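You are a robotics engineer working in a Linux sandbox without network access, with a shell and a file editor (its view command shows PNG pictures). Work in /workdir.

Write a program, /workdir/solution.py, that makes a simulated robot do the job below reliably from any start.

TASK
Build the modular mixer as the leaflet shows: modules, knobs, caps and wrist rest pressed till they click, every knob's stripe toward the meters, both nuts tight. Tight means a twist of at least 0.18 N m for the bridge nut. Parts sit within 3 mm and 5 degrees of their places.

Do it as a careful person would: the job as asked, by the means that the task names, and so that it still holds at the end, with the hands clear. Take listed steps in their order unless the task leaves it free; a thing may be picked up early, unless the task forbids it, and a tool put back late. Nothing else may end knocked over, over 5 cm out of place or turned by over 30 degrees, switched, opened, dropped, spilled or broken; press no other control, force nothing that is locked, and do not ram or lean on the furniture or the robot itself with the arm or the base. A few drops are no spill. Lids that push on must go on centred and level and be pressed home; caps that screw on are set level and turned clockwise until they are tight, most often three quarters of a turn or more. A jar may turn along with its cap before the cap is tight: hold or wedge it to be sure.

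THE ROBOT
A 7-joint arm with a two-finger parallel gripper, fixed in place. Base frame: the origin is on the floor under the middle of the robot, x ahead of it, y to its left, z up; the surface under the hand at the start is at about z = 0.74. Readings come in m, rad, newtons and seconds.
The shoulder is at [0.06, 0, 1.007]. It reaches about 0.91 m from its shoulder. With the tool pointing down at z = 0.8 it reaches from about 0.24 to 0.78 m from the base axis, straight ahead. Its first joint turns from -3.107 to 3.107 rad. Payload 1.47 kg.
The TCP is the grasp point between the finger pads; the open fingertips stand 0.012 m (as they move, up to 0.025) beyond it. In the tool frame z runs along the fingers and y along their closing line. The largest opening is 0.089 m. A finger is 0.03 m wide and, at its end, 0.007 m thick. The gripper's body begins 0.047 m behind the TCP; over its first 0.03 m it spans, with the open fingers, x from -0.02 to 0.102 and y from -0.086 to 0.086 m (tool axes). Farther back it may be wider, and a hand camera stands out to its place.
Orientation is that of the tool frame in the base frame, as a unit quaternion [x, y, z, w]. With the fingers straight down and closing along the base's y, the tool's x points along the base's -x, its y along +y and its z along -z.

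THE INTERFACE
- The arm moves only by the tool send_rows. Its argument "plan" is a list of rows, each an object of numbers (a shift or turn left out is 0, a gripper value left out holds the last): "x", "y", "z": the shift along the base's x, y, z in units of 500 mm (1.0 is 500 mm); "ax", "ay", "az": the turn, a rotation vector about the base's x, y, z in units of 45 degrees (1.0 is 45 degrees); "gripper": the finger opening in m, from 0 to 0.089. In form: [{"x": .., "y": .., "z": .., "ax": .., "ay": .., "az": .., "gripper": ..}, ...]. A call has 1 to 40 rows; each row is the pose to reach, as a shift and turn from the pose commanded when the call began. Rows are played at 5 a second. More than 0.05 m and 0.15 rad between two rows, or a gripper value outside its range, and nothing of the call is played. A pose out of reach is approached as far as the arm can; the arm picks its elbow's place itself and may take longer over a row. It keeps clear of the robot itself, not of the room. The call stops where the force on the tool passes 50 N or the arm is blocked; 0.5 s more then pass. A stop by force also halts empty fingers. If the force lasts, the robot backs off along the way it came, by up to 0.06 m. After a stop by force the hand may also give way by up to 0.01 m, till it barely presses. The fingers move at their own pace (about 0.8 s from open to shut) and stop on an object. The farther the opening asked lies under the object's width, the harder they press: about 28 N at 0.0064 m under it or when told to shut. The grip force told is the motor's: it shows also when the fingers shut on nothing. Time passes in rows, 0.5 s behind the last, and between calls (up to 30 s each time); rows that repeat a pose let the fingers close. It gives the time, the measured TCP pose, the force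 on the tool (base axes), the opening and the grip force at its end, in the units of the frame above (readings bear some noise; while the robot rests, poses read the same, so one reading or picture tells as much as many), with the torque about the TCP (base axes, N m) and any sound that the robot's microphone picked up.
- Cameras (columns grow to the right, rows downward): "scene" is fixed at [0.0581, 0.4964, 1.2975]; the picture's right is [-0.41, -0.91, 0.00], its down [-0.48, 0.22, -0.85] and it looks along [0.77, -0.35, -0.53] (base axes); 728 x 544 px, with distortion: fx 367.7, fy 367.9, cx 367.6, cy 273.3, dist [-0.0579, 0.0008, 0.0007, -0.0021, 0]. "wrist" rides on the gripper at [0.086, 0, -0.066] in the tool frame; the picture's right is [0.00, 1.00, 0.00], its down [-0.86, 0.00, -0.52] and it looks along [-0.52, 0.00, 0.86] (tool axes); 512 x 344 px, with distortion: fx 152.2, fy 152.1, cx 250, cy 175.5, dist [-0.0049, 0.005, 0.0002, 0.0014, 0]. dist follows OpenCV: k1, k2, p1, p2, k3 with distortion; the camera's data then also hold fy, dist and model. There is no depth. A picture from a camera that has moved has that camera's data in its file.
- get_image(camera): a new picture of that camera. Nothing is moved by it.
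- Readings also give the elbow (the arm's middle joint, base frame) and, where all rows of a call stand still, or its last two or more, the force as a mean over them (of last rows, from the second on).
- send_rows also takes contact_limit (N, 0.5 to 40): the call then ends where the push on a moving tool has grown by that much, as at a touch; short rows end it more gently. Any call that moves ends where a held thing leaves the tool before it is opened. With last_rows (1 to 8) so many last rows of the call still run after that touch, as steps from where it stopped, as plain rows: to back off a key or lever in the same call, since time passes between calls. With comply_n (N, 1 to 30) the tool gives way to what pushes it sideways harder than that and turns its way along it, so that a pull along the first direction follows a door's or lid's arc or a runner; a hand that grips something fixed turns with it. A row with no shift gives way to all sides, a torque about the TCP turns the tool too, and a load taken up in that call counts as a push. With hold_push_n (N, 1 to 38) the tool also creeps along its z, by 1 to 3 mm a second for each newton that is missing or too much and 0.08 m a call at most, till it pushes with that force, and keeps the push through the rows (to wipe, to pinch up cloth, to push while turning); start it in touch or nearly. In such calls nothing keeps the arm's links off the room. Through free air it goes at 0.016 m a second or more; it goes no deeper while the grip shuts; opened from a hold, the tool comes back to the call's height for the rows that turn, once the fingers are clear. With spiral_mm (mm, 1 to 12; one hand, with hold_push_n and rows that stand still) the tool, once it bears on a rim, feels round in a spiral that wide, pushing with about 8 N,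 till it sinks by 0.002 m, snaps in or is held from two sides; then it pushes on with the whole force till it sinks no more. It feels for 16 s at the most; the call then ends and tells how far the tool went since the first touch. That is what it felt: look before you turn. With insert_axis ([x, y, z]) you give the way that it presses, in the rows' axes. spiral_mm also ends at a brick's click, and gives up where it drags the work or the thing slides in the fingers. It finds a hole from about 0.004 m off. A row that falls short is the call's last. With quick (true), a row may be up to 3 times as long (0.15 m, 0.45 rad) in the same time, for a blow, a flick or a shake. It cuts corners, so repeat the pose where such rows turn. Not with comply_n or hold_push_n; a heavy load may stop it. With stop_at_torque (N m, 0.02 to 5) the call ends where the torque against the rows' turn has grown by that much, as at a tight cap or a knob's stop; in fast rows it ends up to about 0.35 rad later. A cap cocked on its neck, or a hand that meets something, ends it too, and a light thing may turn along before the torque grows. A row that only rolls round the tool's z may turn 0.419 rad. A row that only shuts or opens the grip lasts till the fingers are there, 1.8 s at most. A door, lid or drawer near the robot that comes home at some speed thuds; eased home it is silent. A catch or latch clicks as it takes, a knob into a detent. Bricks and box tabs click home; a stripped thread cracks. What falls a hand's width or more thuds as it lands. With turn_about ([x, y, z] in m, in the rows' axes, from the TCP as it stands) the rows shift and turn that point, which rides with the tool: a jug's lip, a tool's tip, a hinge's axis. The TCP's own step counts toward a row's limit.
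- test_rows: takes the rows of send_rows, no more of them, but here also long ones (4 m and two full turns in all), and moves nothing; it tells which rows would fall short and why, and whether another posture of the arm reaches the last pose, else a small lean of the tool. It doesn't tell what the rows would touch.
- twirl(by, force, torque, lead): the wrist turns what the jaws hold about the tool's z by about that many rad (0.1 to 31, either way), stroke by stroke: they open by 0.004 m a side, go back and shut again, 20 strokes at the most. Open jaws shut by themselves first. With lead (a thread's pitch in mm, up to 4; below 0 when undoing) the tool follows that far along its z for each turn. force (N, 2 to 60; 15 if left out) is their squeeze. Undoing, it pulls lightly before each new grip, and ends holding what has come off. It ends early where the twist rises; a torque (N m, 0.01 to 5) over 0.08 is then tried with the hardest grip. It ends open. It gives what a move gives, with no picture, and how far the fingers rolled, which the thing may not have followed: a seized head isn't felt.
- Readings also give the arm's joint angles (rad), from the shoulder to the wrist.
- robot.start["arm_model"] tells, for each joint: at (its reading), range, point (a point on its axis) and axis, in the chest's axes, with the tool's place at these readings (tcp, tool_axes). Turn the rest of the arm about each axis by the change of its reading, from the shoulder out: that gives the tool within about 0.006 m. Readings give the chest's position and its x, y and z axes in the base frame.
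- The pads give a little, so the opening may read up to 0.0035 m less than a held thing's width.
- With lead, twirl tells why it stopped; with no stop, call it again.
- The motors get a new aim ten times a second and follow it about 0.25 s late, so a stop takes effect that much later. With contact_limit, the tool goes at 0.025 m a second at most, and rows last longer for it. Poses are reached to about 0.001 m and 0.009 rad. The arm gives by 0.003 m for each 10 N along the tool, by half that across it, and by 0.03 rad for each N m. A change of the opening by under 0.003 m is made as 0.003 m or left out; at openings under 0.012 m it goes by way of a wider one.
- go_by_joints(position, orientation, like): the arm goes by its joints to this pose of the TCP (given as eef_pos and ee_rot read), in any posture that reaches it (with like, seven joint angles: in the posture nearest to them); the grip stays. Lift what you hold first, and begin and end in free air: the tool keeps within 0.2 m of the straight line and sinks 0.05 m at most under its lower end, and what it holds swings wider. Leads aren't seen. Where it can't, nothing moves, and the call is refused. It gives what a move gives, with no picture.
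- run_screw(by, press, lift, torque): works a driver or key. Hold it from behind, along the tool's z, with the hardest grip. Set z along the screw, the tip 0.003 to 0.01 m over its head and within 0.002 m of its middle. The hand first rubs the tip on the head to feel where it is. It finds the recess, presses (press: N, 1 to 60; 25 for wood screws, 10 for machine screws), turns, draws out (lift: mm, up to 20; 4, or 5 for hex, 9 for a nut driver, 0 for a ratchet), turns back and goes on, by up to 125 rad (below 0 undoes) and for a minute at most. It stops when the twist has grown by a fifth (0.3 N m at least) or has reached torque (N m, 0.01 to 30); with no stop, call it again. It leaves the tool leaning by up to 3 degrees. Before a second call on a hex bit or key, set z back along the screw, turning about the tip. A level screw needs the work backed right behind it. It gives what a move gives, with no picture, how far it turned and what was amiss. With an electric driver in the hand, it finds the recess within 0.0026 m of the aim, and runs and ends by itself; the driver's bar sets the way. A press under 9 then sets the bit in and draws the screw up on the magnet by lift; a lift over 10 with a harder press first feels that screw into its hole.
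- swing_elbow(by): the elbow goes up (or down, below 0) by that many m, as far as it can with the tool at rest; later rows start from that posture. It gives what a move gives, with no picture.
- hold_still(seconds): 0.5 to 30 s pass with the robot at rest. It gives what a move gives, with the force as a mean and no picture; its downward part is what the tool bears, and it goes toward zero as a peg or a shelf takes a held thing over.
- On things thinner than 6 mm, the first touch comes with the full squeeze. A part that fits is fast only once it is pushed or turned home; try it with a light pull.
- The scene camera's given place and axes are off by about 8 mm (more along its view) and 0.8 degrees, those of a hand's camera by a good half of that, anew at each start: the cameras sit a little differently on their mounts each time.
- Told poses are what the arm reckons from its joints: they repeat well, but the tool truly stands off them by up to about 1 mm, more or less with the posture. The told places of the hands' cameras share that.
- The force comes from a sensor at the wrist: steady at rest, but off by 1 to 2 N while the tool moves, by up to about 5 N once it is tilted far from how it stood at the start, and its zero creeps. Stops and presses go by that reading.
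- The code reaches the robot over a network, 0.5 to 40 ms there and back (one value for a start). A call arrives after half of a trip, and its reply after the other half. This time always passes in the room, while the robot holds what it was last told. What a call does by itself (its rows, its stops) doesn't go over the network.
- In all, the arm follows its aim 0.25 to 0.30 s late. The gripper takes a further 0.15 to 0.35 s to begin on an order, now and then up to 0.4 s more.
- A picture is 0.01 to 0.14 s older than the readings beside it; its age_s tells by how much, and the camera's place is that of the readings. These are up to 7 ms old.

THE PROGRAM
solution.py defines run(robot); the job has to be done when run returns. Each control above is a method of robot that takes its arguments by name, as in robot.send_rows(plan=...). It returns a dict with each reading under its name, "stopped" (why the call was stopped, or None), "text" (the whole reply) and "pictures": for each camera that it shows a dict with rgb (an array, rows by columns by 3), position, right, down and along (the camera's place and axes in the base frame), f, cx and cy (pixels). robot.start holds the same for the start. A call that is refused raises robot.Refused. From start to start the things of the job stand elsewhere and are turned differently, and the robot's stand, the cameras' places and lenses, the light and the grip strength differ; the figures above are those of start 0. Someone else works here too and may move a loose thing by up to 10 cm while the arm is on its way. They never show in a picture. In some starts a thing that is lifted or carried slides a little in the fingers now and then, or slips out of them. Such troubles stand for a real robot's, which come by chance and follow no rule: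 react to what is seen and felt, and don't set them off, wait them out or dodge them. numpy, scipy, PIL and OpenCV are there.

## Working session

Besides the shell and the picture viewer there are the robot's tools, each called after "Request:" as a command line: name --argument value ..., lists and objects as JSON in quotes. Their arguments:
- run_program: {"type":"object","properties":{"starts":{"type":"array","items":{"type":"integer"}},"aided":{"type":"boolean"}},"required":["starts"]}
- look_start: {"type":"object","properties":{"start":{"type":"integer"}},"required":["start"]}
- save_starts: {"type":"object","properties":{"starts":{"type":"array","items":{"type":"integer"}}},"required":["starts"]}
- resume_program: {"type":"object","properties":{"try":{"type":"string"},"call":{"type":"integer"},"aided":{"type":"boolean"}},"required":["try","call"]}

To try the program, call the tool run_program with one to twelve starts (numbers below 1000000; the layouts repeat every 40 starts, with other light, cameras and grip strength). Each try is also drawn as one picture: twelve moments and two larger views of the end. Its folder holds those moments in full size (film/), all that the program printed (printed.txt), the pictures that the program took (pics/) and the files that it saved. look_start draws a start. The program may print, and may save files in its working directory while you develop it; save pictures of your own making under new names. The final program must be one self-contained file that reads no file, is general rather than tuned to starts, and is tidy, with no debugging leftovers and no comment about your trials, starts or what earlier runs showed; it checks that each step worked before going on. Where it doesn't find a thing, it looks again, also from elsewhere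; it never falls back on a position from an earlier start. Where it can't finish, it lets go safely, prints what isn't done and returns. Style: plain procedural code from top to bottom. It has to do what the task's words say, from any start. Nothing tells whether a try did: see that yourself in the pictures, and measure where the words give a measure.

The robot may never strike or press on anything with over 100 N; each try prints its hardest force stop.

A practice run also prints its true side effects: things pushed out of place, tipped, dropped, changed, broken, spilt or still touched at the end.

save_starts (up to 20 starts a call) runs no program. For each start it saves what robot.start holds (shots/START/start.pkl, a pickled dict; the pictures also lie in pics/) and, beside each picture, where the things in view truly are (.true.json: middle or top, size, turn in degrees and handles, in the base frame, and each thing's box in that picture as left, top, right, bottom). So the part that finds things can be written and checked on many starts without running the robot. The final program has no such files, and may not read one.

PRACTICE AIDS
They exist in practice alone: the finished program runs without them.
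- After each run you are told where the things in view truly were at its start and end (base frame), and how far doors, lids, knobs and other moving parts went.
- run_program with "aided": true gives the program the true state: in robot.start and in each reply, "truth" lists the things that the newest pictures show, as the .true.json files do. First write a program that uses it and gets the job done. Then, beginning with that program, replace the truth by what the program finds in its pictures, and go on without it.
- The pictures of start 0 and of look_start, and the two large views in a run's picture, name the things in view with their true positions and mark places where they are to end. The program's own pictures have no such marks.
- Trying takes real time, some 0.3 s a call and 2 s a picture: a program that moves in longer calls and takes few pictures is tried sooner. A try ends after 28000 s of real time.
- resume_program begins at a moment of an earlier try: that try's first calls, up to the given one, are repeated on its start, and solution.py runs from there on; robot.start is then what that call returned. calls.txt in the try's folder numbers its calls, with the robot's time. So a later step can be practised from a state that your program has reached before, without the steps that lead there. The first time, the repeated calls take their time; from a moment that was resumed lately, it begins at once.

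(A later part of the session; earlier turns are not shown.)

```bash
cd /workdir && cat dev/core_models.py dev/core_fit.py
```

```text
from itertools import islice

import cv2
import numpy as np
from scipy import ndimage
from scipy.spatial.transform import Rotation

TABLE = 0.74
MM = 0.001
UP = np.array([0.0, 0.0, 1.0])
BAYS = {"mic": -66, "guitar": -22, "line": 22, "master": 66}

PLATES = {"mic": (0.1, 0.38, -0.37), "guitar": (1.35, 0.35, -0.15), "line": (0.17, -0.02, -0.2), "master": (0.22, -0.03, -0.87)}
DECK = 0.0447
PATIENCE = 14

state = {}
things = []


# ---------------------------------------------------------------- poses

def pose(position=(0, 0, 0), turn=(0, 0, 0)):
    """A 4 x 4 pose from a position and a rotation vector or matrix."""
    out = np.eye(4)
    turn = np.asarray(turn, float)
    out[:3, :3] = turn if turn.ndim == 2 else cv2.Rodrigues(turn)[0]
    out[:3, 3] = position
    return out


def inverse(a):
    return pose(-a[:3, :3].T @ a[:3, 3], a[:3, :3].T)


def apply(a, points):
    return points @ a[:3, :3].T + a[:3, 3]


def shifted(a, by):
    return pose(a[:3, 3] + by, a[:3, :3])


def turn_between(a, b):
    return Rotation.from_matrix(b[:3, :3] @ a[:3, :3].T).as_rotvec()


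def heading(v):
    return np.arctan2(v[1], v[0])


def wrap(angle):
    return (angle + np.pi) % (2 * np.pi) - np.pi


def flat(x, y, yaw, z=TABLE):
    return pose((x, y, z), (0, 0, yaw))


def local(x, y, z):
    return pose(np.array([x, y, z]) * MM)


# ---------------------------------------------------------------- the parts, in mm

def line(a, b, gap, n1=(0, 0, 0), n2=(0, 0, 0), rounding=0.0):
    """Edge samples: point, direction, the normals of the two faces that meet there, and the edge's radius."""
    a, b = np.array(a, float), np.array(b, float)
    length = np.linalg.norm(b - a)
    n = max(1, int(round(length / gap)))
    return [np.r_[(a + (b - a) * (i + 0.5) / n) * MM, (b - a) / length, n1, n2, rounding * MM] for i in range(n)]


def outline(x0, x1, y0, y1, z, gap):
    c = [(x0, y0, z), (x1, y0, z), (x1, y1, z), (x0, y1, z)]
    return sum((line(c[i - 1], c[i], gap) for i in range(4)), [])


def box_edges(box, gap, rounding=0.0):
    out, eye = [], np.eye(3)
    inner = np.array(box) + rounding * np.array([1, -1, 1, -1, 1, -1])
    for i, j, k in ((0, 1, 2), (1, 2, 0), (2, 0, 1)):
        for sj, sk in ((0, 0), (0, 1), (1, 0), (1, 1)):
            a = eye[j] * inner[2 * j + sj] + eye[k] * inner[2 * k + sk]
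            if box[2 * i + 1] - box[2 * i] > 4:
                out += line(a + eye[i] * (inner[2 * i] + 1), a + eye[i] * (inner[2 * i + 1] - 1),
                            gap, eye[j] * (2 * sj - 1), eye[k] * (2 * sk - 1), rounding)
    return out


def circle(count):
    return [np.array([np.cos(a), np.sin(a), 0]) for a in np.arange(count) * 2 * np.pi / count]


def ring(x, y, z, radius, count, face=0):
    return [np.r_[(np.array([x, y, z]) + radius * r) * MM, np.cross(UP, r), face * UP, abs(face) * r, 0]
            for r in circle(count)]


def mark(points, beside, normal):
    """Samples of a mark: a point on it, a step across it to either side, its face's normal."""
    return [np.r_[np.array(p) * MM, np.array(beside) * MM, normal] for p in points]


def hole(x, y, z, face, beside):
    return sum((mark([(x, y, z)], beside * r, face * UP) for r in circle(12)[:6]), [])


def skin(boxes, gap):
    """Points all over the faces of some boxes."""
    points = []
    for box in np.array(boxes).reshape(-1, 3, 2):
        grid = np.stack(np.meshgrid(*[np.linspace(a, b, int((b - a) / gap) + 2) for a, b in box], indexing="ij"), -1)
        points.append(grid[np.pad(np.zeros(np.array(grid.shape[:3]) - 2, bool), 1, constant_values=True)])
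    return np.vstack(points)


def model(boxes, edges, cones=(), hides=None, marks=(), pinches=()):
    """boxes: the solid; cones: (x, y, z0, r0, z1, r1) whose flanks show as edges;
    pinches: (centre, closing axis, width, how far the fingertips may pass the centre, from most to least; drawback)."""
    boxes = np.array(boxes, float) * MM
    low, high = boxes[:, 0::2].min(0), boxes[:, 1::2].max(0)
    corners = np.array([[b[i], b[2 + j], b[4 + k]] for b in boxes for i in (0, 1) for j in (0, 1) for k in (0, 1)])
    return {"boxes": boxes, "hides": boxes if hides is None else np.array(hides, float) * MM, "corners": corners,
            "skin": skin(boxes, 0.006), "edges": np.array(edges), "cones": np.array(cones, float).reshape(-1, 6) * MM,
            "marks": np.array(marks).reshape(-1, 9), "middle": (low + high) / 2, "half": (high - low) / 2,
            "pinches": [(np.array(c) * MM, np.array(a, float), w * MM, np.array(d) * MM, k)
                        for c, a, w, d, k in pinches]}


def frame_model():
    walls = [(-116.5, -89.5, -123, 123, 0, 41), (89.5, 116.5, -123, 123, 0, 41),
             (-116.5, -105, -123, 123, 0, 45), (105, 116.5, -123, 123, 0, 45),
             (-105, 105, -122, -83, 0, 41), (-105, 105, 79, 122, 0, 41),
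             (-105, 105, -122, -97.5, 0, 45), (-105, 105, 93.5, 122, 0, 45), (-105, 105, -122, 122, 0, 6)]
    walls += [(x - 1, x + 1, -83, 79, 0, 37) for x in (-44, 0, 44)]
    edges = []
    for s in (-1, 1):
        walls += [(s * 88 - 3, s * 88 + 3, 103, 109, 45, 85), (s * 70 - 2.5, s * 70 + 2.5, -109.5, -104.5, 45, 53)]
        edges += line((s * 116.5, -117, 44.1), (s * 116.5, 117, 44.1), 7, UP, (s, 0, 0))
        edges += line((s * 116.5, -117, 0.7), (s * 116.5, 117, 0.7), 10, -UP, (s, 0, 0))
        edges += line((-102, s * 121.6, 0), (102, s * 121.6, 0), 10, -UP, (0, s, 0))
        edges += line((s * 105, -120, 45), (s * 105, -99, 45), 4) + line((s * 105, 95, 45), (s * 105, 120, 45), 4)
        edges += line((-102, s * 121.6, 45), (102, s * 121.6, 45), 6, UP, (0, s, 0))
        edges += line((s * 89.5, -78, 41), (s * 89.5, 75, 41), 7)
        edges += line((-85, s * 81 - 2, 41), (85, s * 81 - 2, 41), 7)
    for x in BAYS.values():
        edges += outline(x - 12, x + 12, 60.5, 65.7, 19, 6)
    return model(walls, edges, [(s * 88, 106.7, 50, 2.7, 82, 2.7) for s in (-1, 1)])


def module_model():
    plate, tab = (-21.4, 21.4, -94.6, 94.6, 34.2, 37), (-11.8, 11.8, -6, 0, 37, 56.5)
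    stem = (-1.5, 1.5, -62, -54, 37, 47)
    cans = [(-19.9, 19.9, -79.3, 50, 0.2, 34), (-19.9, 19.9, 50, 79.3, 12.6, 34)]
    edges = box_edges(plate, 4) + box_edges(tab, 3) + box_edges(stem, 3) + box_edges(cans[0], 6) + box_edges(cans[1], 5)
    edges += outline(-1.8, 1.8, -80, -25, 37, 6) + ring(0, 62, 38, 5.3, 10) + ring(0, 28, 38, 5.3, 10)
    return model([plate, tab, stem, *cans] + [(-2.5, 2.5, y - 2.5, y + 2.5, 37, 49) for y in (28, 62)], edges,
                 [(0, y, 40, 2.5, 48, 2.5) for y in (28, 62)],
                 pinches=[((0, -3, 55), (0, 1, 0), 8, (15, 12, 9, 7, 5, 3), 0), ((0, -3, 50), (1, 0, 0), 24, (10, 7, 4), 0.4),
                          ((0, -30, 18.6), (0, 0, 1), 37, (4, 0, -4), 1)]
                 + [((0, y, 30), (1, 0, 0), 43, (6, 3), 1.5) for y in (-60, -30, 45, 70)])


def bar_pinches(width, height, depths):
    return [((x, 0, height / 2), axis, size, depths, abs(x) / 40)
            for x in (0, -35, 35, -70, 70) for axis, size in (((0, 1, 0), width), ((0, 0, 1), height))]


def bridge_model():
    body = (-103.7, 103.7, -17.8, 17.8, 0, 30)
    edges, dials = box_edges(body, 5), []
    for s in (-1, 1):
        edges += outline(s * 32.3 - 30.2, s * 32.3 + 30.2, -15.3, 10.8, 30, 5) + ring(s * 87.5, 3.5, 30, 3.7, 10)
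        edges += ring(s * 87.5, 3.5, 0, 3.7, 10)
        dials += mark([(0, y, 30) for y in (-11, -5, 1, 7)], (s * 9, 0, 0), UP)
        dials += mark([(0, -17.8, z) for z in (7, 12, 18, 23)], (s * 9, 0, 0), (0, -1, 0))
    return model([body], edges, marks=dials, pinches=bar_pinches(36, 30, (3, 0, -3, -6)))


def rest_model():
    body = (-103, 103, -15, 15, 0, 16.5)
    return model([body], box_edges(body, 3.5, 3.5), hides=[(-102, 102, -14, 14, 1, 15.5)],
                 marks=hole(-70, 0, 0, -1, 6) + hole(70, 0, 0, -1, 6),
                 pinches=bar_pinches(30, 16.5, (4.5, 2, -1, -4)))


def round_boxes(radius, z0, z1):
    return [(-a * radius, a * radius, -b * radius, b * radius, z0, z1) for a, b in ((1, 0.35), (0.76, 0.76), (0.35, 1))]


def knob_model():
    return model(round_boxes(9.3, 0, 18), ring(0, 0, 17.8, 8.1, 24) + ring(0, 0, 0, 9.5, 20, -1),
                 [(0, 0, 1, 9.5, 16, 8.7)], round_boxes(7.8, 0, 18), hole(0, 0, 0, -1, 6.5),
                 [((0, 0, 9), r, 18.7, (5, 2, 0, -2, -4), 0) for r in circle(16)[:8]])


def cap_model():
    body = (-8, 8, -12, 12, 0, 16)
    return model([body], box_edges(body, 2, 1.5) + outline(-6, 6, -1, 1, 16, 2), hides=[(-7.5, 7.5, -11.5, 11.5, 0, 16)],
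                 marks=mark([(x, 0, 16) for x in (-5, -3, -1, 1, 3, 5)], (0, 4, 0), UP)
                 + mark([(0, y, 0) for y in (-2.5, -1.5, -0.5, 0.5, 1.5, 2.5)], (4.5, 0, 0), -UP),
                 pinches=[((0, 0, 8), axis, width, (4, 2, 0, -2, -4), 0) for axis, width in zip(np.eye(3), (16, 24, 16))])


def nut_model():
    edges = ring(0, 0, 16, 12.2, 28) + ring(0, 0, 16, 3, 12) + ring(0, 0, 5, 12.4, 28, -1) + ring(0, 0, 0, 3, 12)
    return model(round_boxes(12.8, 5, 16) + round_boxes(7, 0, 5), edges, [(0, 0, 6, 12.5, 15, 12.5)],
                 round_boxes(11.5, 5, 16) + round_boxes(6.5, 0, 5), hole(0, 0, 16, 1, 8),
                 [((0, 0, 10.5), r, 26, (5, 2, 0, -2), 0) for r in circle(16)[:8]])


MODELS = {"frame": frame_model(), "module": module_model(), "bridge": bridge_model(), "rest": rest_model(),
          "knob": knob_model(), "cap": cap_model(), "nut": nut_model()}
SIDES = [(0, 0, -1), (0, 0, 1), (0, 1, 0), (0, -1, 0), (1, 0, 0), (-1, 0, 0)]
RESTS_ON = {"module": [SIDES[0], (0.999, 0, -0.044), (-0.999, 0, -0.044)], "bridge": SIDES[:4], "rest": SIDES[:4],
            "knob": SIDES[:3], "cap": SIDES[:3] + SIDES[4:5], "nut": SIDES[:3]}
SMALL = ("knob", "cap", "nut")
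SEATS = ([("module", name, local(x, -3, 7.7)) for name, x in BAYS.items()]
         + [("knob", colour, local(x, y, 46.2)) for colour, y in (("red", 59), ("blue", 25)) for x in BAYS.values()]
         + [("cap", "white", local(x, -61, 45)) for x in BAYS.values()]
         + [("bridge", None, local(0, 103.2, 45)), ("rest", None, local(0, -107, 45))]
         + [("nut", "gold", local(x, 106.7, 75)) for x in (-87.5, 87.5)])

# For each kind: the height over its seat at which it is clear of it, the height under which it has found its way in,
# and the pushes to try till it clicks.
FITTING = {"module": (0.04, 0.026, (16, 25, 33)), "knob": (0.015, 0.005, (14, 20, 26)), "cap": (0.014, 0.005, (12, 18, 24)),
           "bridge": (0.044, 0.003, ()), "rest": (0.012, 0.006, (16, 24, 32)), "nut": (0.014, 0.0085, ())}


def known():
    return [t for t in things if t["pose"] is not None]


def missing(kind=None):
    return [t for t in things if t["pose"] is None and t["tries"] < PATIENCE and kind in (None, t["kind"])]


def held():
    return next((t for t in things if "grip" in t), None)


def base():
    """The frame with the modules that are in it."""
    return things[:1] + [t for t in things if "seat" in t and t["kind"] == "module"]


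def put(thing, place):
    """Note a thing's pose; what is mounted on the frame goes with it."""
    thing["pose"] = place
    for part in things if thing["kind"] == "frame" else ():
        if "seat" in part:
            part["pose"] = None if place is None else place @ part["seat"]


def middle(thing):
    return apply(thing["pose"], MODELS[thing["kind"]]["middle"])


def resting(kind, down, x, y, yaw, floor=TABLE):
    """The pose of a part with that side down and its middle over x, y; yaw is the heading of its longest level axis."""
    shape = MODELS[kind]
    up = -np.array(down) / np.linalg.norm(down)
    long = np.eye(3)[np.argmax(shape["half"] * (np.abs(up) < 0.5))]
    across = np.cross(up, long) / np.linalg.norm(np.cross(up, long))
    place = flat(0, 0, yaw) @ pose(turn=np.array([np.cross(across, up), across, up]))
    centre = apply(place, shape["middle"])
    return shifted(place, (x - centre[0], y - centre[1], floor - apply(place, shape["corners"])[:, 2].min()))


def fingertip(width):
    """How far the fingertips stand beyond the TCP at this opening."""
    return float(np.interp(width, [0, 0.02, 0.04, 0.06, 0.075, 0.089], [24.5, 25, 24.1, 20.9, 17.2, 12.3])) * MM


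def hand_boxes(width):
    """The fingers and the gripper's body as boxes in the tool frame."""
    tip, w = fingertip(width), width / 2
    boxes = [(-0.04, 0.04, -0.056, 0.056, -0.16, -0.047)]
    for a, b, z0, z1 in ((0, 0.007, -0.018, 0), (0, 0.012, -0.043, -0.018), (0, 0.022, -0.055, -0.043),
                         (0, 0.047, -0.09, -0.055)):
        boxes += [(-0.015, 0.015, w + a, w + b, tip + z0, tip + z1), (-0.015, 0.015, -w - b, -w - a, tip + z0, tip + z1)]
    return np.array(boxes)


# ---------------------------------------------------------------- pictures

CAMERA_MOUNT = pose((0.0865, 0, -0.066), np.array([[0, -0.8558, -0.5173], [1, 0, 0], [0, -0.5173, 0.8558]]))


def make_shot(picture, width=None):
    """A picture with its camera; a hand camera's picture comes with the finger opening."""
    u, _, v = np.linalg.svd(np.column_stack([picture["right"], picture["down"], picture["along"]]))
    told = pose(picture["position"], u @ v)
    shot = {"rgb": np.float32(picture["rgb"]), "told": told, "width": width, "dist": np.array(picture["dist"], float),
            "k": np.array([[picture["f"], 0, picture["cx"]], [0, picture["fy"], picture["cy"]], [0, 0, 1]], float)}
    if width is not None:
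        shot["tool"] = told @ inverse(CAMERA_MOUNT)
    return shot


def camera(shot):
    return shot["told"] @ state["mount"] if "tool" in shot else shot["told"]


def project(shot, points):
    """Pixels of points in the base frame; points out of the camera's sight land far off the picture."""
    p = apply(inverse(camera(shot)), points)
    z = np.maximum(p[..., 2], 1e-3)
    x, y = p[..., 0] / z, p[..., 1] / z
    r = np.minimum(x * x + y * y, 5.0 if "tool" in shot else 2.5)
    k1, k2, p1, p2, k3 = shot["dist"]
    s = 1 + r * (k1 + r * (k2 + r * k3))
    u = np.stack([x * s + 2 * p1 * x * y + p2 * (r + 2 * x * x), y * s + 2 * p2 * x * y + p1 * (r + 2 * y * y)], -1)
    return np.where(p[..., 2:] > 0.01, u * shot["k"][[0, 1], [0, 1]] + shot["k"][:2, 2], -1e4)


def in_picture(shot, pixels, margin=3):
    size = np.array(shot["rgb"].shape[1::-1])
    return np.all((pixels > margin) & (pixels < size - 1 - margin), -1)


def sample(image, pixels):
    if not len(pixels):
        return np.zeros(pixels.shape[:-1] + image.shape[2:])
    grid = np.float32(np.clip(pixels, -1e4, 1e4)).reshape(len(pixels), -1, 2)
    out = cv2.remap(image, grid[..., 0], grid[..., 1], cv2.INTER_CUBIC, borderMode=cv2.BORDER_REPLICATE)
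    return out.reshape(pixels.shape[:-1] + image.shape[2:])


def crossing(boxes, start, way, grow):
    """Where the lines start + t * way enter and leave each box."""
    way = np.where(np.abs(way) < 1e-9, 1e-9, way)
    t0 = (boxes[:, None, 0::2] - grow - start) / way
    t1 = (boxes[:, None, 1::2] + grow - start) / way
    return np.minimum(t0, t1).max(2), np.maximum(t0, t1).min(2)


def behind(boxes, place, eye, points, grow):
    """Which points the boxes hide from the eye."""
    back = inverse(place)
    start = apply(back, eye)
    way = apply(back, points) - start
    hidden = np.ones(len(points), bool)
    for some in (np.column_stack([boxes[:, 0::2].min(0), boxes[:, 1::2].max(0)]).reshape(1, 6), boxes):
        enter, leave = crossing(some, start, way[hidden], grow)
        hidden[hidden] = np.any((enter < leave) & (enter < 1) & (leave > 0), 0)
    return hidden


def place_in(thing, shot):
    """Where a thing stood when the picture was taken."""
    return shot["tool"] @ thing["grip"] if "grip" in thing and "tool" in shot else thing["pose"]


def visible(shot, points, own=None, without=None):
    """Which points the picture shows, as far as the hand and the known parts go."""
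    eye = camera(shot)[:3, 3]
    seen = in_picture(shot, project(shot, points))
    if "tool" in shot:
        seen &= ~behind(hand_boxes(shot["width"]), shot["tool"], eye, points, 0.0 if own and "grip" in own else 0.0015)
    if not seen.any():
        return seen
    centre = points.mean(0)
    spread, sight = np.linalg.norm(points - centre, axis=1).max(), (centre - eye) / np.linalg.norm(centre - eye)
    for thing in [t for t in known() if t is not own and t is not without] + ([own] if own else []):
        shape, place = MODELS[thing["kind"]], place_in(thing, shot)
        way = apply(place, shape["middle"]) - eye
        if way @ way - (way @ sight) ** 2 < (spread + np.linalg.norm(shape["half"])) ** 2:
            seen[seen] = ~behind(shape["hides"], place, eye, points[seen], -0.0007)
    return seen


# ---------------------------------------------------------------- fitting a part to its edges

def edge_points(thing, shot):
    """The model's edge samples that this picture shows: points and directions in the base frame."""
    shape, place = MODELS[thing["kind"]], place_in(thing, shot)
    eye = apply(inverse(place), camera(shot)[:3, 3])
    e = shape["edges"]
    sight = eye - e[:, :3]
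    rim = np.cross(e[:, 3:6], sight)
    rim *= (np.sign(np.sum(rim * (e[:, 6:9] + e[:, 9:12]), 1)) * e[:, 12] / (np.linalg.norm(rim, axis=1) + 1e-9))[:, None]
    e = np.hstack([e[:, :3] + rim, e[:, 3:6]])[np.sum(sight * e[:, 6:9], 1) * np.sum(sight * e[:, 9:12], 1) <= 0]
    for x, y, z0, r0, z1, r1 in shape["cones"]:
        away = np.hypot(eye[0] - x, eye[1] - y)
        lean = (r0 + (r1 - r0) * (eye[2] - z0) / (z1 - z0)) / max(away, 1e-6)
        if abs(lean) < 0.6:
            for a in heading(eye - (x, y, 0)) + np.arccos(lean) * np.array([-1, 1]):
                p, q = np.array([[x + r * np.cos(a), y + r * np.sin(a), z] for z, r in ((z0, r0), (z1, r1))])
                e = np.vstack([e, np.array(line(p / MM, q / MM, 3))[:, :6]])
    points, ways = apply(place, e[:, :3]), e[:, 3:] @ place[:3, :3].T
    seen = visible(shot, points, thing)
    return points[seen], ways[seen]


def edge_profiles(thing, shot, pixels_out):
    """For each visible sample: edge strength across it, and its pixel shift for a shift of the point."""
    points, ways = map(np.vstack, zip(*[edge_points(t, shot) for t in (base() if thing["kind"] == "frame" else [thing])]))
    at = project(shot, points)
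    slope = np.stack([project(shot, points + 1e-4 * axis) - at for axis in np.eye(3)], -1) / 1e-4
    along = np.einsum("nij,nj->ni", slope, ways)
    length = np.linalg.norm(along, axis=1)
    keep = length > 0.2 * np.linalg.norm(slope, axis=(1, 2))
    points, at, slope, along = points[keep], at[keep], slope[keep], along[keep] / length[keep, None]
    if not len(points):
        return points, np.zeros((0, 3)), np.zeros((0, 8 * pixels_out + 1))
    across = along[:, ::-1] * (-1, 1)
    offsets = np.arange(-4 * pixels_out - 3, 4 * pixels_out + 4) / 4
    spread = (-0.7, 0, 0.7) if MODELS[thing["kind"]]["half"].max() < 0.02 else (-2, -1, 0, 1, 2)
    values = np.mean([sample(shot["rgb"], (at + s * along)[:, None] + offsets[:, None] * across[:, None])
                      for s in spread], 0)
    level = ndimage.uniform_filter1d(values.mean(2), 33, axis=1, mode="nearest")[:, 3:-3] + 25
    strength = np.linalg.norm(values[:, 6:] - values[:, :-6], axis=2) / level
    return points, np.einsum("ni,nij->nj", across, slope), strength


def edge_shifts(strength, radius):
    """Offset in pixels of the best edge near each sample, and how much it counts."""
    middle = strength.shape[1] // 2
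    offsets = (np.arange(strength.shape[1]) - middle) / 4
    peak = np.zeros(strength.shape, bool)
    peak[:, 1:-1] = (strength[:, 1:-1] >= strength[:, :-2]) & (strength[:, 1:-1] > strength[:, 2:])
    worth = strength ** 2 / (strength ** 2 + 0.15 ** 2)
    merit = peak * np.sqrt(strength) * worth * np.exp(-0.5 * (offsets / radius) ** 2)
    best = np.clip(merit.argmax(1), 1, len(offsets) - 2)
    rows = np.arange(len(best))
    a, b, c = strength[rows, best - 1], strength[rows, best], strength[rows, best + 1]
    fine = np.clip(0.5 * (a - c) / np.minimum(a - 2 * b + c, -1e-9), -0.5, 0.5)
    return offsets[best] + fine / 4, worth[rows, best] * peak[rows, best]


def pose_slopes(points, gain, centre, axes):
    return np.hstack([gain @ axes, np.cross(points - centre, gain) @ axes])


def pivot(thing, shot):
    """The point and the axes that a thing's corrections refer to: the base's, or the tool's if it is held."""
    place = place_in(thing, shot)
    if "grip" in thing:
        return apply(shot["tool"], np.array([0, 0, 0.018])), shot["tool"][:3, :3]
    return apply(place, MODELS[thing["kind"]]["middle"]), np.eye(3)


def correct(thing, shot, step):
    centre, axes = pivot(thing, shot)
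    change = pose(centre + axes @ step[:3], axes @ step[3:]) @ pose(-centre)
    moved = change @ place_in(thing, shot)
    if "grip" in thing:
        thing["grip"] = inverse(shot["tool"]) @ moved
    put(thing, moved)


def search(thing, shots, spans):
    """Move a thing to where its edges match best; spans maps an axis (0 to 5) to how far to look."""
    size = MODELS[thing["kind"]]["half"].max()
    slopes, tables, out = [], [], 1
    for shot in shots:
        distance = np.linalg.norm(camera(shot)[:3, 3] - place_in(thing, shot)[:3, 3])
        reach = sum((v if i < 3 else v * size) ** 2 for i, v in spans.items()) ** 0.5
        out = max(out, int(min(40, 1.5 * reach * shot["k"][0, 0] / distance + 3)))
    for shot in shots:
        points, gain, strength = edge_profiles(thing, shot, out)
        slopes.append(pose_slopes(points, gain, *pivot(thing, shot))[:, list(spans)])
        tables.append(strength / (strength + 0.25))
    slopes, table = np.vstack(slopes), np.vstack(tables)
    if len(table) < 8:
        return
    pick = np.linspace(0, len(table) - 1, min(len(table), 400)).astype(int)
    slopes, table = slopes[pick], ndimage.uniform_filter1d(table[pick], 3, axis=1)
    counts = [int(np.clip(v * np.percentile(np.abs(s), 85) / 0.9, 1, 14)) for v, s in zip(spans.values(), slopes.T)]
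    grid = np.stack(np.meshgrid(*[np.linspace(-v, v, 2 * n + 1) for v, n in zip(spans.values(), counts)]), -1)
    grid = grid.reshape(-1, len(spans))
    scores = np.concatenate([
        table[np.arange(len(table)), np.clip(np.rint(4 * (part @ slopes.T + out)).astype(int), 0, 8 * out)].mean(1)
        for part in np.array_split(grid, len(grid) // 2000 + 1)])
    step = np.zeros(6)
    step[list(spans)] = grid[np.argmax(scores * (1 - 0.03 * np.sum((grid / list(spans.values())) ** 2, 1)))]
    correct(thing, shots[0], step)


def refine(thing, shots, freedom, mount=False):
    """Least squares on a thing's edges, for the camera's mount too if asked; returns the share of edges that match."""
    widths = np.maximum(np.r_[freedom, [0.004 * mount] * 3, [0.008 * mount] * 3], 1e-7)
    total = np.zeros(12)
    for radius in (1.5, 1.0, 0.7, 0.6):
        normal, pull, found, count = np.diag(widths ** -2.0), -total / widths ** 2, 0.0, 0
        for shot in shots:
            points, gain, strength = edge_profiles(thing, shot, 3)
            offsets, worth = edge_shifts(strength, radius)
            slopes = np.hstack([pose_slopes(points, gain, *pivot(thing, shot)),
                                -pose_slopes(points, gain, camera(shot)[:3, 3], camera(shot)[:3, :3])])
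            weight = worth / (1 + (offsets / radius) ** 2) ** 2 / 0.5 ** 2
            normal += slopes.T @ (slopes * weight[:, None])
            pull += slopes.T @ (weight * offsets)
            found += np.sum(worth * np.exp(-0.5 * (offsets / 0.7) ** 2))
            count += len(points)
        step = np.linalg.solve(normal, pull)
        total += step
        correct(thing, shots[0], step[:6])
        if mount:
            state["mount"] = state["mount"] @ pose(step[6:9], step[9:])
    return found / max(count, 0.25 * len(MODELS[thing["kind"]]["edges"]))


ON_TABLE = (0.005, 0.005, 0, 0, 0, 0.1)


def fit_lying(thing, shots, span, turn):
    """Fit a thing that rests on a level surface."""
    search(thing, shots, {0: span, 1: span, 5: turn} if turn else {0: span, 1: span})
    return refine(thing, shots, ON_TABLE)
```

```bash
cd /workdir && cat dev/core_cal.py dev/core_find.py dev/core_parts.py
```

```text
def calibrate(frame, shots):
    """Find how the camera sits on the hand from pictures of the frame, taken with the hand turned all ways."""
    for span, depth in ((0.016, 0.026), (0.006, 0.008), (0.003, 0.003)):
        start, rows, shifts, turns = frame["pose"], [], [], []
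        for shot in shots:
            search(frame, [shot], {0: span, 1: span, 2: depth, 5: 2 * span})
            rows.append(np.hstack([np.eye(3)[:, :2], -camera(shot)[:3, :3]]))
            shifts.append(frame["pose"][:3, 3] - start[:3, 3])
            turns.append(turn_between(start, frame["pose"]))
            frame["pose"] = start
        step = np.linalg.lstsq(np.vstack(rows), np.concatenate(shifts), rcond=None)[0]
        frame["pose"] = shifted(start, np.r_[step[:2], 0]) @ pose(turn=np.median(turns, 0))
        state["mount"] = state["mount"] @ pose(step[2:])
    refine(frame, shots, ON_TABLE, mount=True)
    return refine(frame, shots, ON_TABLE, mount=True)


# ---------------------------------------------------------------- views from above

CELL = 0.002
CORNER = np.array([-0.2, -1.0])
GRID = (650, 1000)


def cell_of(points):
    index = np.clip(np.rint((points[..., :2] - CORNER) / CELL).astype(int), 0, np.array(GRID) - 1)
    return index[..., 0], index[..., 1]


def cells_at(height, window=np.s_[:, :]):
    x, y = np.meshgrid(*[CORNER[i] + CELL * np.arange(GRID[i])[window[i]] for i in (0, 1)], indexing="ij")
    return np.stack([x, y, np.full(x.shape, TABLE + height)], -1)


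def blur(image, sigma):
    return cv2.GaussianBlur(np.float32(image), (0, 0), sigma)


def oddness(tint, shade=0.3):
    """How far a tint is from the table's own; over 1 means that something else is there."""
    level = tint.mean(-1)
    return np.sqrt(np.sum((tint - level[..., None]) ** 2, -1) / 0.085 ** 2 + (level / shade) ** 2)


def table_colour(shots):
    points = cells_at(0)[::8, ::8].reshape(-1, 3)
    points = points[np.abs(np.hypot(*points[:, :2].T) - 0.55) < 0.2]
    colours = np.vstack([sample(s["rgb"], project(s, points[visible(s, points)])) for s in shots])
    colours = np.log(np.maximum(colours, 0) + 8)[::len(colours) // 1500 + 1]
    return colours[np.argmax(np.sum(oddness(colours[:, None] - colours, 0.5) < 0.7, 1) * np.exp(colours.mean(1)))]


def tint_of(shot):
    """The picture as the logarithm of its colours over the table's colour in the same light."""
    if "tint" not in shot:
        colour = np.log(blur(shot["rgb"], 0.6) + 8)
        small = cv2.resize(colour, None, fx=0.25, fy=0.25, interpolation=cv2.INTER_AREA)
        patches = ndimage.label(cv2.morphologyEx(small, cv2.MORPH_GRADIENT, np.ones((3, 3))).max(2) < 0.13)[0]
        field = state["table"]
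        seeds = np.bincount(patches.ravel(), (oddness(small - field, 0.33) < 1).ravel())
        smooth = (patches > 0) & (seeds > 0.1 * np.bincount(patches.ravel()) + 2)[patches]
        for shade in (0.5, 0.4, 0.3, 0.3, 0.3, 0.3):
            bare = ((oddness(small - field, shade) < 1) & smooth)[..., None]
            sums = np.concatenate([small * bare, bare], 2)
            sums = blur(sums, 2.5) + 0.05 * blur(sums, 10) + 1e-4 * np.r_[state["table"], 1]
            field = sums[..., :3] / sums[..., 3:]
        shot["tint"] = np.float32(colour - cv2.resize(field, colour.shape[1::-1]))
    return shot["tint"]


def unexplained(shot, parts):
    """Which pixels show neither the hand nor one of these parts."""
    rows, columns = shot["rgb"].shape[:2]
    pixels = np.stack(np.meshgrid(np.arange(0.5, columns, 2), np.arange(0.5, rows, 2)), -1)
    rays = cv2.undistortPoints(pixels.reshape(-1, 1, 2), shot["k"], shot["dist"])[:, 0]
    eye, far = camera(shot)[:3, 3], apply(camera(shot), np.c_[rays, np.ones(len(rays))])
    hidden = behind(hand_boxes(shot["width"]), shot["tool"], eye, far, 0.003)
    for thing in parts:
        hidden |= behind(MODELS[thing["kind"]]["boxes"], place_in(thing, shot), eye, far, 0.002)
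    return cv2.resize(np.float32(~hidden).reshape(pixels.shape[:2]), (columns, rows))


def around(point, radius):
    low, high = cell_of(point[:2] - radius), cell_of(point[:2] + radius)
    return np.s_[low[0]:high[0] + 1, low[1]:high[1] + 1]


def top_view(shots, height):
    """The tint from straight above at this height, without the known parts; where it is seen; its least oddness.
    A view above the frame's deck keeps the frame and its modules in."""
    parts = [t for t in known() if height < 0.05 or all(t is not b for b in base())]
    total, least = np.zeros(GRID + (4,), np.float32), np.full(GRID, np.inf, np.float32)
    for shot in shots:
        eye = camera(shot)[:3, 3]
        window = around(eye, 1.9 * (eye[2] - TABLE))
        cells = cells_at(height, window)
        pixels = project(shot, cells)
        steep = (eye[2] - TABLE - height) / np.linalg.norm(cells - eye, axis=2)
        seen = in_picture(shot, pixels) & (sample(unexplained(shot, parts), pixels) > 0.9) & (steep > 0.45)
        tint = sample(tint_of(shot), pixels)
        total[window] += np.dstack([tint, np.ones(seen.shape)]) * (seen * steep ** 12)[..., None]
        least[window] = np.minimum(least[window], np.where(seen, oddness(tint), np.inf))
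    return total[..., :3] / np.maximum(total[..., 3:], 1e-12), total[..., 3] > 0, least


def disc(radius):
    return cv2.getStructuringElement(cv2.MORPH_ELLIPSE, (2 * int(round(radius / CELL)) + 1,) * 2)


def opened(mask, radius):
    return cv2.morphologyEx(np.uint8(mask), cv2.MORPH_OPEN, disc(radius)) > 0


def grown(mask, radius):
    return cv2.dilate(np.uint8(mask), disc(radius)) > 0


def map_table(shots):
    """The table's outline, and where tall things that aren't parts stand on it."""
    tint, seen, least = top_view(shots, 0)
    bare = opened(seen & (oddness(tint) < 1), 0.008)
    patches = ndimage.label(grown(bare, 0.03))[0]
    bare &= patches == np.bincount(patches[bare]).argmax()
    hull = cv2.convexHull(np.argwhere(bare)[:, ::-1].astype(np.int32))
    state["top"] = cv2.fillConvexPoly(np.zeros(GRID, np.uint8), hull, 1) > 0
    coloured = (oddness(tint, np.inf) > 2) & (tint.max(2) > -0.8) & (np.linalg.norm(cells_at(0)[..., :2], axis=2) > 0.6)
    tall = opened(seen & (least > 1) & (state["top"] | coloured), 0.03)
    state["tall"] = np.float32(grown(tall, 0.012)) * 0.3
    white = np.all(np.abs(shades(blur(tint, 3)) - (0.35, 0, 0)) < (0.3, 0.15, 0.9), 2)
    paper = ndimage.label(opened(tall & white, 0.02))[0]
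    if paper.any():
        leaflet = paper == np.bincount(paper[paper > 0]).argmax()
        rim = cv2.approxPolyDP(cv2.convexHull(np.argwhere(leaflet).astype(np.int32)), 2, True)[:, 0] * CELL + CORNER
        sides = np.roll(rim, -1, 0) - rim
        foot = np.argmin(np.linalg.norm(rim + sides / 2, axis=1) + (np.linalg.norm(sides, axis=1) < 0.2))
        back = sides[foot, ::-1] * (-1, 1) / np.linalg.norm(sides[foot])
        slope = np.maximum(1.9 * ((cells_at(0)[..., :2] - rim[foot]) @ back * np.sign(back @ rim[foot]) + 0.016), 0.02)
        state["tall"] = np.float32(np.where(grown(leaflet, 0.05), np.minimum(state["tall"], slope), state["tall"]))


def shades(tint):
    """A tint as redness, greenness and brightness."""
    return tint @ np.array([[1, -0.5, 1 / 3], [0, 1, 1 / 3], [-1, -0.5, 1 / 3]], np.float32)


# ---------------------------------------------------------------- finding the parts

def peaks(score, least, apart, count):
    """The highest cells of a map, each as its index and its place."""
    score, found = score.copy(), []
    while len(found) < count and score.max() > least:
        index = np.unravel_index(score.argmax(), GRID)
        found.append((index, CORNER + CELL * np.array(index)))
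        score[around(found[-1][1], apart)] = least
    return found


def nearest(shots, point, count):
    shots = [s for s in shots if in_picture(s, project(s, point), 12)
             and not behind(hand_boxes(s["width"]), s["tool"], camera(s)[:3, 3], point[None], 0.003)[0]]
    return sorted(shots, key=lambda s: np.linalg.norm(camera(s)[:3, 3] - point))[:count]


def outlines(shots, height, length, width, count):
    """The places and headings at which a level rectangle (in mm) at this height matches the edges best."""
    tint, seen, _ = top_view(shots, height * MM)
    window = ndimage.find_objects(np.uint8(seen & grown(state["top"], 0.04)))[0]
    tint, seen = tint[window], seen[window]
    gx, gy = (g * ~grown(~seen, 0.002)[..., None] for g in np.gradient(tint, axis=(0, 1)))
    c, s = (blur(g.sum(2), 0.9)[::2, ::2] for g in (gx * gx - gy * gy, 2 * gx * gy))
    odd = blur(np.minimum(oddness(tint), 1) * seen, 1)[::2, ::2]
    u, v = np.mgrid[-45:46, -45:46] * 2 * CELL / MM
    angles, scores = np.radians(np.arange(0, 180, 2.5)), []
    for angle in angles:
        along, across = np.abs(u * np.cos(angle) + v * np.sin(angle)), np.abs(v * np.cos(angle) - u * np.sin(angle))
        slope = c * np.cos(2 * angle) + s * np.sin(2 * angle)
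        ends, sides = (1 - 0.035 / (np.sqrt(np.maximum(k * slope, 0)) + 0.035) for k in (1, -1))
        layers = [(sides, 1.0, np.maximum(1 - np.abs(across - width / 2) / 4, 0) * (along < length / 2)),
                  (ends, 0.5, np.maximum(1 - np.abs(along - length / 2) / 5, 0) * (across < width / 2)),
                  (odd, 0.6, (along < length / 2) & (across < width / 2))]
        scores.append(sum(cv2.filter2D(np.float32(image), -1, np.float32(weight * band / band.sum()))
                          for image, weight, band in layers))
    score, angle = np.zeros(GRID), np.zeros(GRID)
    score[window][::2, ::2], angle[window][::2, ::2] = np.max(scores, 0), angles[np.argmax(scores, 0)]
    return [(*place, angle[index]) for index, place in peaks(score * ~grown(~state["top"], 0.016), 0.9, 0.014, count)]


def mark_score(thing, shots):
    """Above zero if the pictures show the part's dark marks where its pose puts them, below zero if they don't."""
    marks, scores = MODELS[thing["kind"]]["marks"], [0.0]
    for shot in shots if len(marks) else ():
        place = place_in(thing, shot)
        points, beside = apply(place, marks[:, :3]), marks[:, 3:6] @ place[:3, :3].T
        sight = camera(shot)[:3, 3] - points
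        facing = np.sum(sight * (marks[:, 6:] @ place[:3, :3].T), 1) / np.linalg.norm(sight, axis=1)
        seen = (facing > 0.25) & visible(shot, points, thing)
        on, left, right = (sample(tint_of(shot), project(shot, points + s * beside)).mean(1) for s in (0, 1, -1))
        scores += list(np.clip((np.minimum(left, right) - on) / 0.12 - 1, -1, 1)[seen])
    return np.sum(scores) / (len(scores) + 3)


def colour_at(thing, points, shots):
    """The usual tint at these points of a part, as redness, greenness and brightness."""
    tints = [np.zeros((0, 3))]
    for shot in shots:
        at = apply(place_in(thing, shot), points)
        tints.append(sample(tint_of(shot), project(shot, at))[visible(shot, at, thing)])
    tints = np.vstack(tints)
    return shades(np.median(tints, 0)) if len(tints) > 2 else None


def stripe(knob, shots):
    """The turn about a knob's axis that brings the model's stripe onto the one in the pictures; how plainly it shows."""
    radial = np.roll(circle(120), -30, 0)
    total, count = np.zeros(120), np.zeros(120)
    for shot in shots:
        place = place_in(knob, shot)
        eye = apply(inverse(place), camera(shot)[:3, 3])
        for radius, height in ((3.5, 18), (5, 18), (6.5, 18), (8.8, 14), (9, 11), (9.2, 8), (9.3, 5)):
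            points = (radial * radius + UP * height) * MM
            facing = np.sum((eye - points) * (UP if height == 18 else radial), 1) / np.linalg.norm(eye - points, axis=1)
            seen = (facing > 0.25) & visible(shot, apply(place, points), knob)
            light = np.log(np.maximum(sample(shot["rgb"], project(shot, apply(place, points))).min(1), 0) + 40)
            side = int(round(57 / radius))
            seen &= np.roll(seen, side) & np.roll(seen, -side)
            total += seen * (light - (np.roll(light, side) + np.roll(light, -side)) / 2)
            count += seen
    total = ndimage.gaussian_filter1d(total / np.sqrt(count + 1), 1.5, mode="wrap")
    best = int(total.argmax())
    near = np.arange(-4, 5)
    weight = np.maximum(total[(best + near) % 120] - 0.7 * total[best], 1e-9)
    return wrap((best + near @ weight / weight.sum()) * np.pi / 60), total[best] / np.sqrt(count[best] + 1)


def upright(thing):
    return thing["pose"][2, 2] > 0.8


def fitted(kind, place, shots, span, turn):
    """A part of this kind fitted near this pose, with a merit that says how well the pictures bear it out."""
    trial = {"kind": kind, "pose": place, "merit": 0.0}
    shots = nearest(shots, middle(trial), 3)
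    if shots:
        round_about_up = kind in ("knob", "nut") and abs(place[2, 2]) > 0.8
        trial["merit"] = fit_lying(trial, shots, span, 0 if round_about_up else turn) + 0.15 * mark_score(trial, shots)
        if kind == "knob":
            angle, plain = stripe(trial, shots)
            trial["merit"] += 0.15 * np.clip(plain / 0.15 - 1, -1, 1) * (plain != 0)
            if upright(trial):
                trial["pose"] = trial["pose"] @ pose(turn=UP * angle)
    return trial


def merit(trial):
    return trial["merit"]


def best_face(kind, x, y, floor, shots, faces):
    """The best fit of a small part near this place, resting on any of these sides."""
    trials = []
    for down in faces:
        count = 8 if not down[2] else 4 if kind == "cap" else 1
        for yaw in np.arange(count) * np.pi / 4:
            trials.append(fitted(kind, resting(kind, down, x, y, yaw, floor), shots, 0.005, 0.4))
            trials[-1]["merit"] += 0.06 * upright(trials[-1])
    return max(trials, key=merit)


def colour_masks(tint):
    redness, greenness, brightness = np.moveaxis(shades(tint), -1, 0)
    return {"red": (redness > 0.6) & (greenness < -0.18 * redness), "gold": (redness > 0.6) & (greenness > 0.03 * redness),
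            "blue": redness < -0.2, "white": (np.abs(redness - 0.35) < 0.17) & (np.abs(greenness) < 0.08) & (brightness > -0.25)}


def spots(shots, height):
    """For each colour, where a spot of it the size of a knob shows at this height."""
    tint, seen, _ = top_view(shots, height)
    allowed, found = state["top"] & (state["tall"] < 0.025), {}
    inside, outside = np.float32(disc(0.008)), np.float32(disc(0.026) - np.pad(disc(0.018), 4))
    for colour, mask in colour_masks(tint).items():
        mask = np.float32(mask & seen)
        score = cv2.filter2D(mask, -1, inside / inside.sum()) - 1.5 * cv2.filter2D(mask, -1, outside / outside.sum())
        found[colour] = [place for _, place in peaks(blur(score, 1.5) * allowed, 0.15, 0.017, 8)]
    return found


def heights(without=None):
    """How high things stand over each cell of the table, with a little to spare all round."""
    out = np.zeros(GRID, np.float32)
    for thing in known():
        if thing is not without and "grip" not in thing:
            shape, back = MODELS[thing["kind"]], inverse(thing["pose"])
            window = around(middle(thing), np.linalg.norm(shape["half"]) + 0.004)
            cells = cells_at(0.3, window)
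            enter, leave = crossing(shape["boxes"], apply(back, cells.reshape(-1, 3)), -back[:3, 2], 0.0002)
            out[window] = np.maximum(out[window], np.where(enter < leave, 0.3 - enter, 0).max(0).reshape(cells.shape[:2]))
    return cv2.dilate(out, np.ones((3, 3)))


def rise(points, relief):
    """How far the points would have to rise to be above the relief."""
    return relief[cell_of(points)] + TABLE - points[:, 2]


def adopt(trials, least):
    """Take the best fits for the missing parts, where no other part is; returns whether any was taken."""
    taken = False
    for trial in sorted(trials, key=merit, reverse=True):
        wanted = [t for t in missing(trial["kind"]) if trial.get("colour") in (None, t["colour"])]
        if wanted and trial["merit"] > least:
            if np.mean(rise(apply(trial["pose"], MODELS[trial["kind"]]["skin"]), heights()) > 0.004) < 0.2:
                wanted[0]["pose"], taken = trial["pose"], True
    return taken


def colour_fits(trial, shots):
    """Whether a long part has the colour of its kind: the wrist rest is brown, the bridge dark at its ends."""
    skin = MODELS[trial["kind"]]["skin"]
    colour = colour_at(trial, skin[np.abs(skin[:, 0]) > 0.07], nearest(shots, middle(trial), 3))
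    if colour is None:
        return True
    return 0.42 < colour[0] < 1.1 and colour[1] < 0.1 if trial["kind"] == "rest" else colour[0] < 0.42 and colour[2] < -0.4


def find_long(shots):
    patterns = (("module", (37, 189, 43), slice(0, 1), 10), ("module", (41, 158, 36), slice(1, 3), 12),
                ("bridge", (31, 207, 35), slice(4), 4), ("rest", (15, 206, 29), slice(4), 4))
    for least in (0.55, 0.46, 0.46):
        trials = [max((fitted(kind, resting(kind, down, x, y, yaw + end), shots, 0.013, 0.04)
                       for down in RESTS_ON[kind][faces] for end in (0, np.pi)), key=merit)
                  for kind, outline_size, faces, count in patterns if missing(kind)
                  for x, y, yaw in outlines(shots, *outline_size, count)]
        if not adopt([t for t in trials if t["merit"] > least and colour_fits(t, shots)], least) and least < 0.5:
            return


def find_small(shots, floor, all_faces):
    wanted = {t["colour"]: t["kind"] for t in missing() if t["kind"] in SMALL}
    found, trials = spots(shots, floor + 0.013) if wanted else {}, []
    deck = heights()
    for colour, kind in wanted.items():
        for place in found[colour]:
            if (deck[cell_of(place)] > 0.03) == (floor > 0):
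                faces = RESTS_ON[kind] if all_faces else SIDES[:1]
                trials.append(dict(best_face(kind, *place, TABLE + floor, shots, faces), colour=colour))
    adopt(trials, 0.55 if all_faces else 0.48)


def find(shots):
    """Look for all missing parts in these pictures."""
    find_long(shots)
    for floor, all_faces in ((0, False), (0, True), (DECK, True)):
        find_small(shots, floor, all_faces)


def strange_places(shots):
    """Where the table shows something that no known part explains, the largest first."""
    tint, seen, least = top_view(shots, 0.005)
    odd = opened(seen & (least > 1.2) & ~grown(~state["top"], 0.01) & (state["tall"] == 0) & (heights() == 0), 0.006)
    return [np.r_[place, TABLE] for _, place in peaks(blur(odd, 12), 0.03, 0.07, 6)]


def gone(thing, shot):
    """Whether the picture shows bare table where a loose part should be."""
    shape = MODELS[thing["kind"]]
    steps = np.linspace(-0.8, 0.8, 13)[:, None] * np.eye(3)[shape["half"].argmax()] * shape["half"]
    points = apply(thing["pose"], shape["middle"] + steps * (0.4 if thing["kind"] in SMALL else 1))
    points[:, 2] += 0.5 * np.min(shape["half"])
    eye = camera(shot)[:3, 3]
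    seen = visible(shot, points, None, thing) & (eye[2] - points[:, 2] > 0.6 * np.linalg.norm(eye - points, axis=1))
    bare = oddness(sample(tint_of(shot), project(shot, points))) < 0.55
    return np.sum(bare & seen) > (11 if thing["kind"] in SMALL else 1)


def module_name(module, shots, names):
    """Which of these names the colour of an upright module's plate stands for."""
    plate = np.array([(x, y, 37) for x in (-15, 15) for y in (-88, -20, 10, 20, 45, 55, 75, 85)]) * MM
    colour = colour_at(module, plate, shots)
    return None if colour is None else min(names, key=lambda name: np.linalg.norm((colour - PLATES[name]) * (1, 2, 1)))
```

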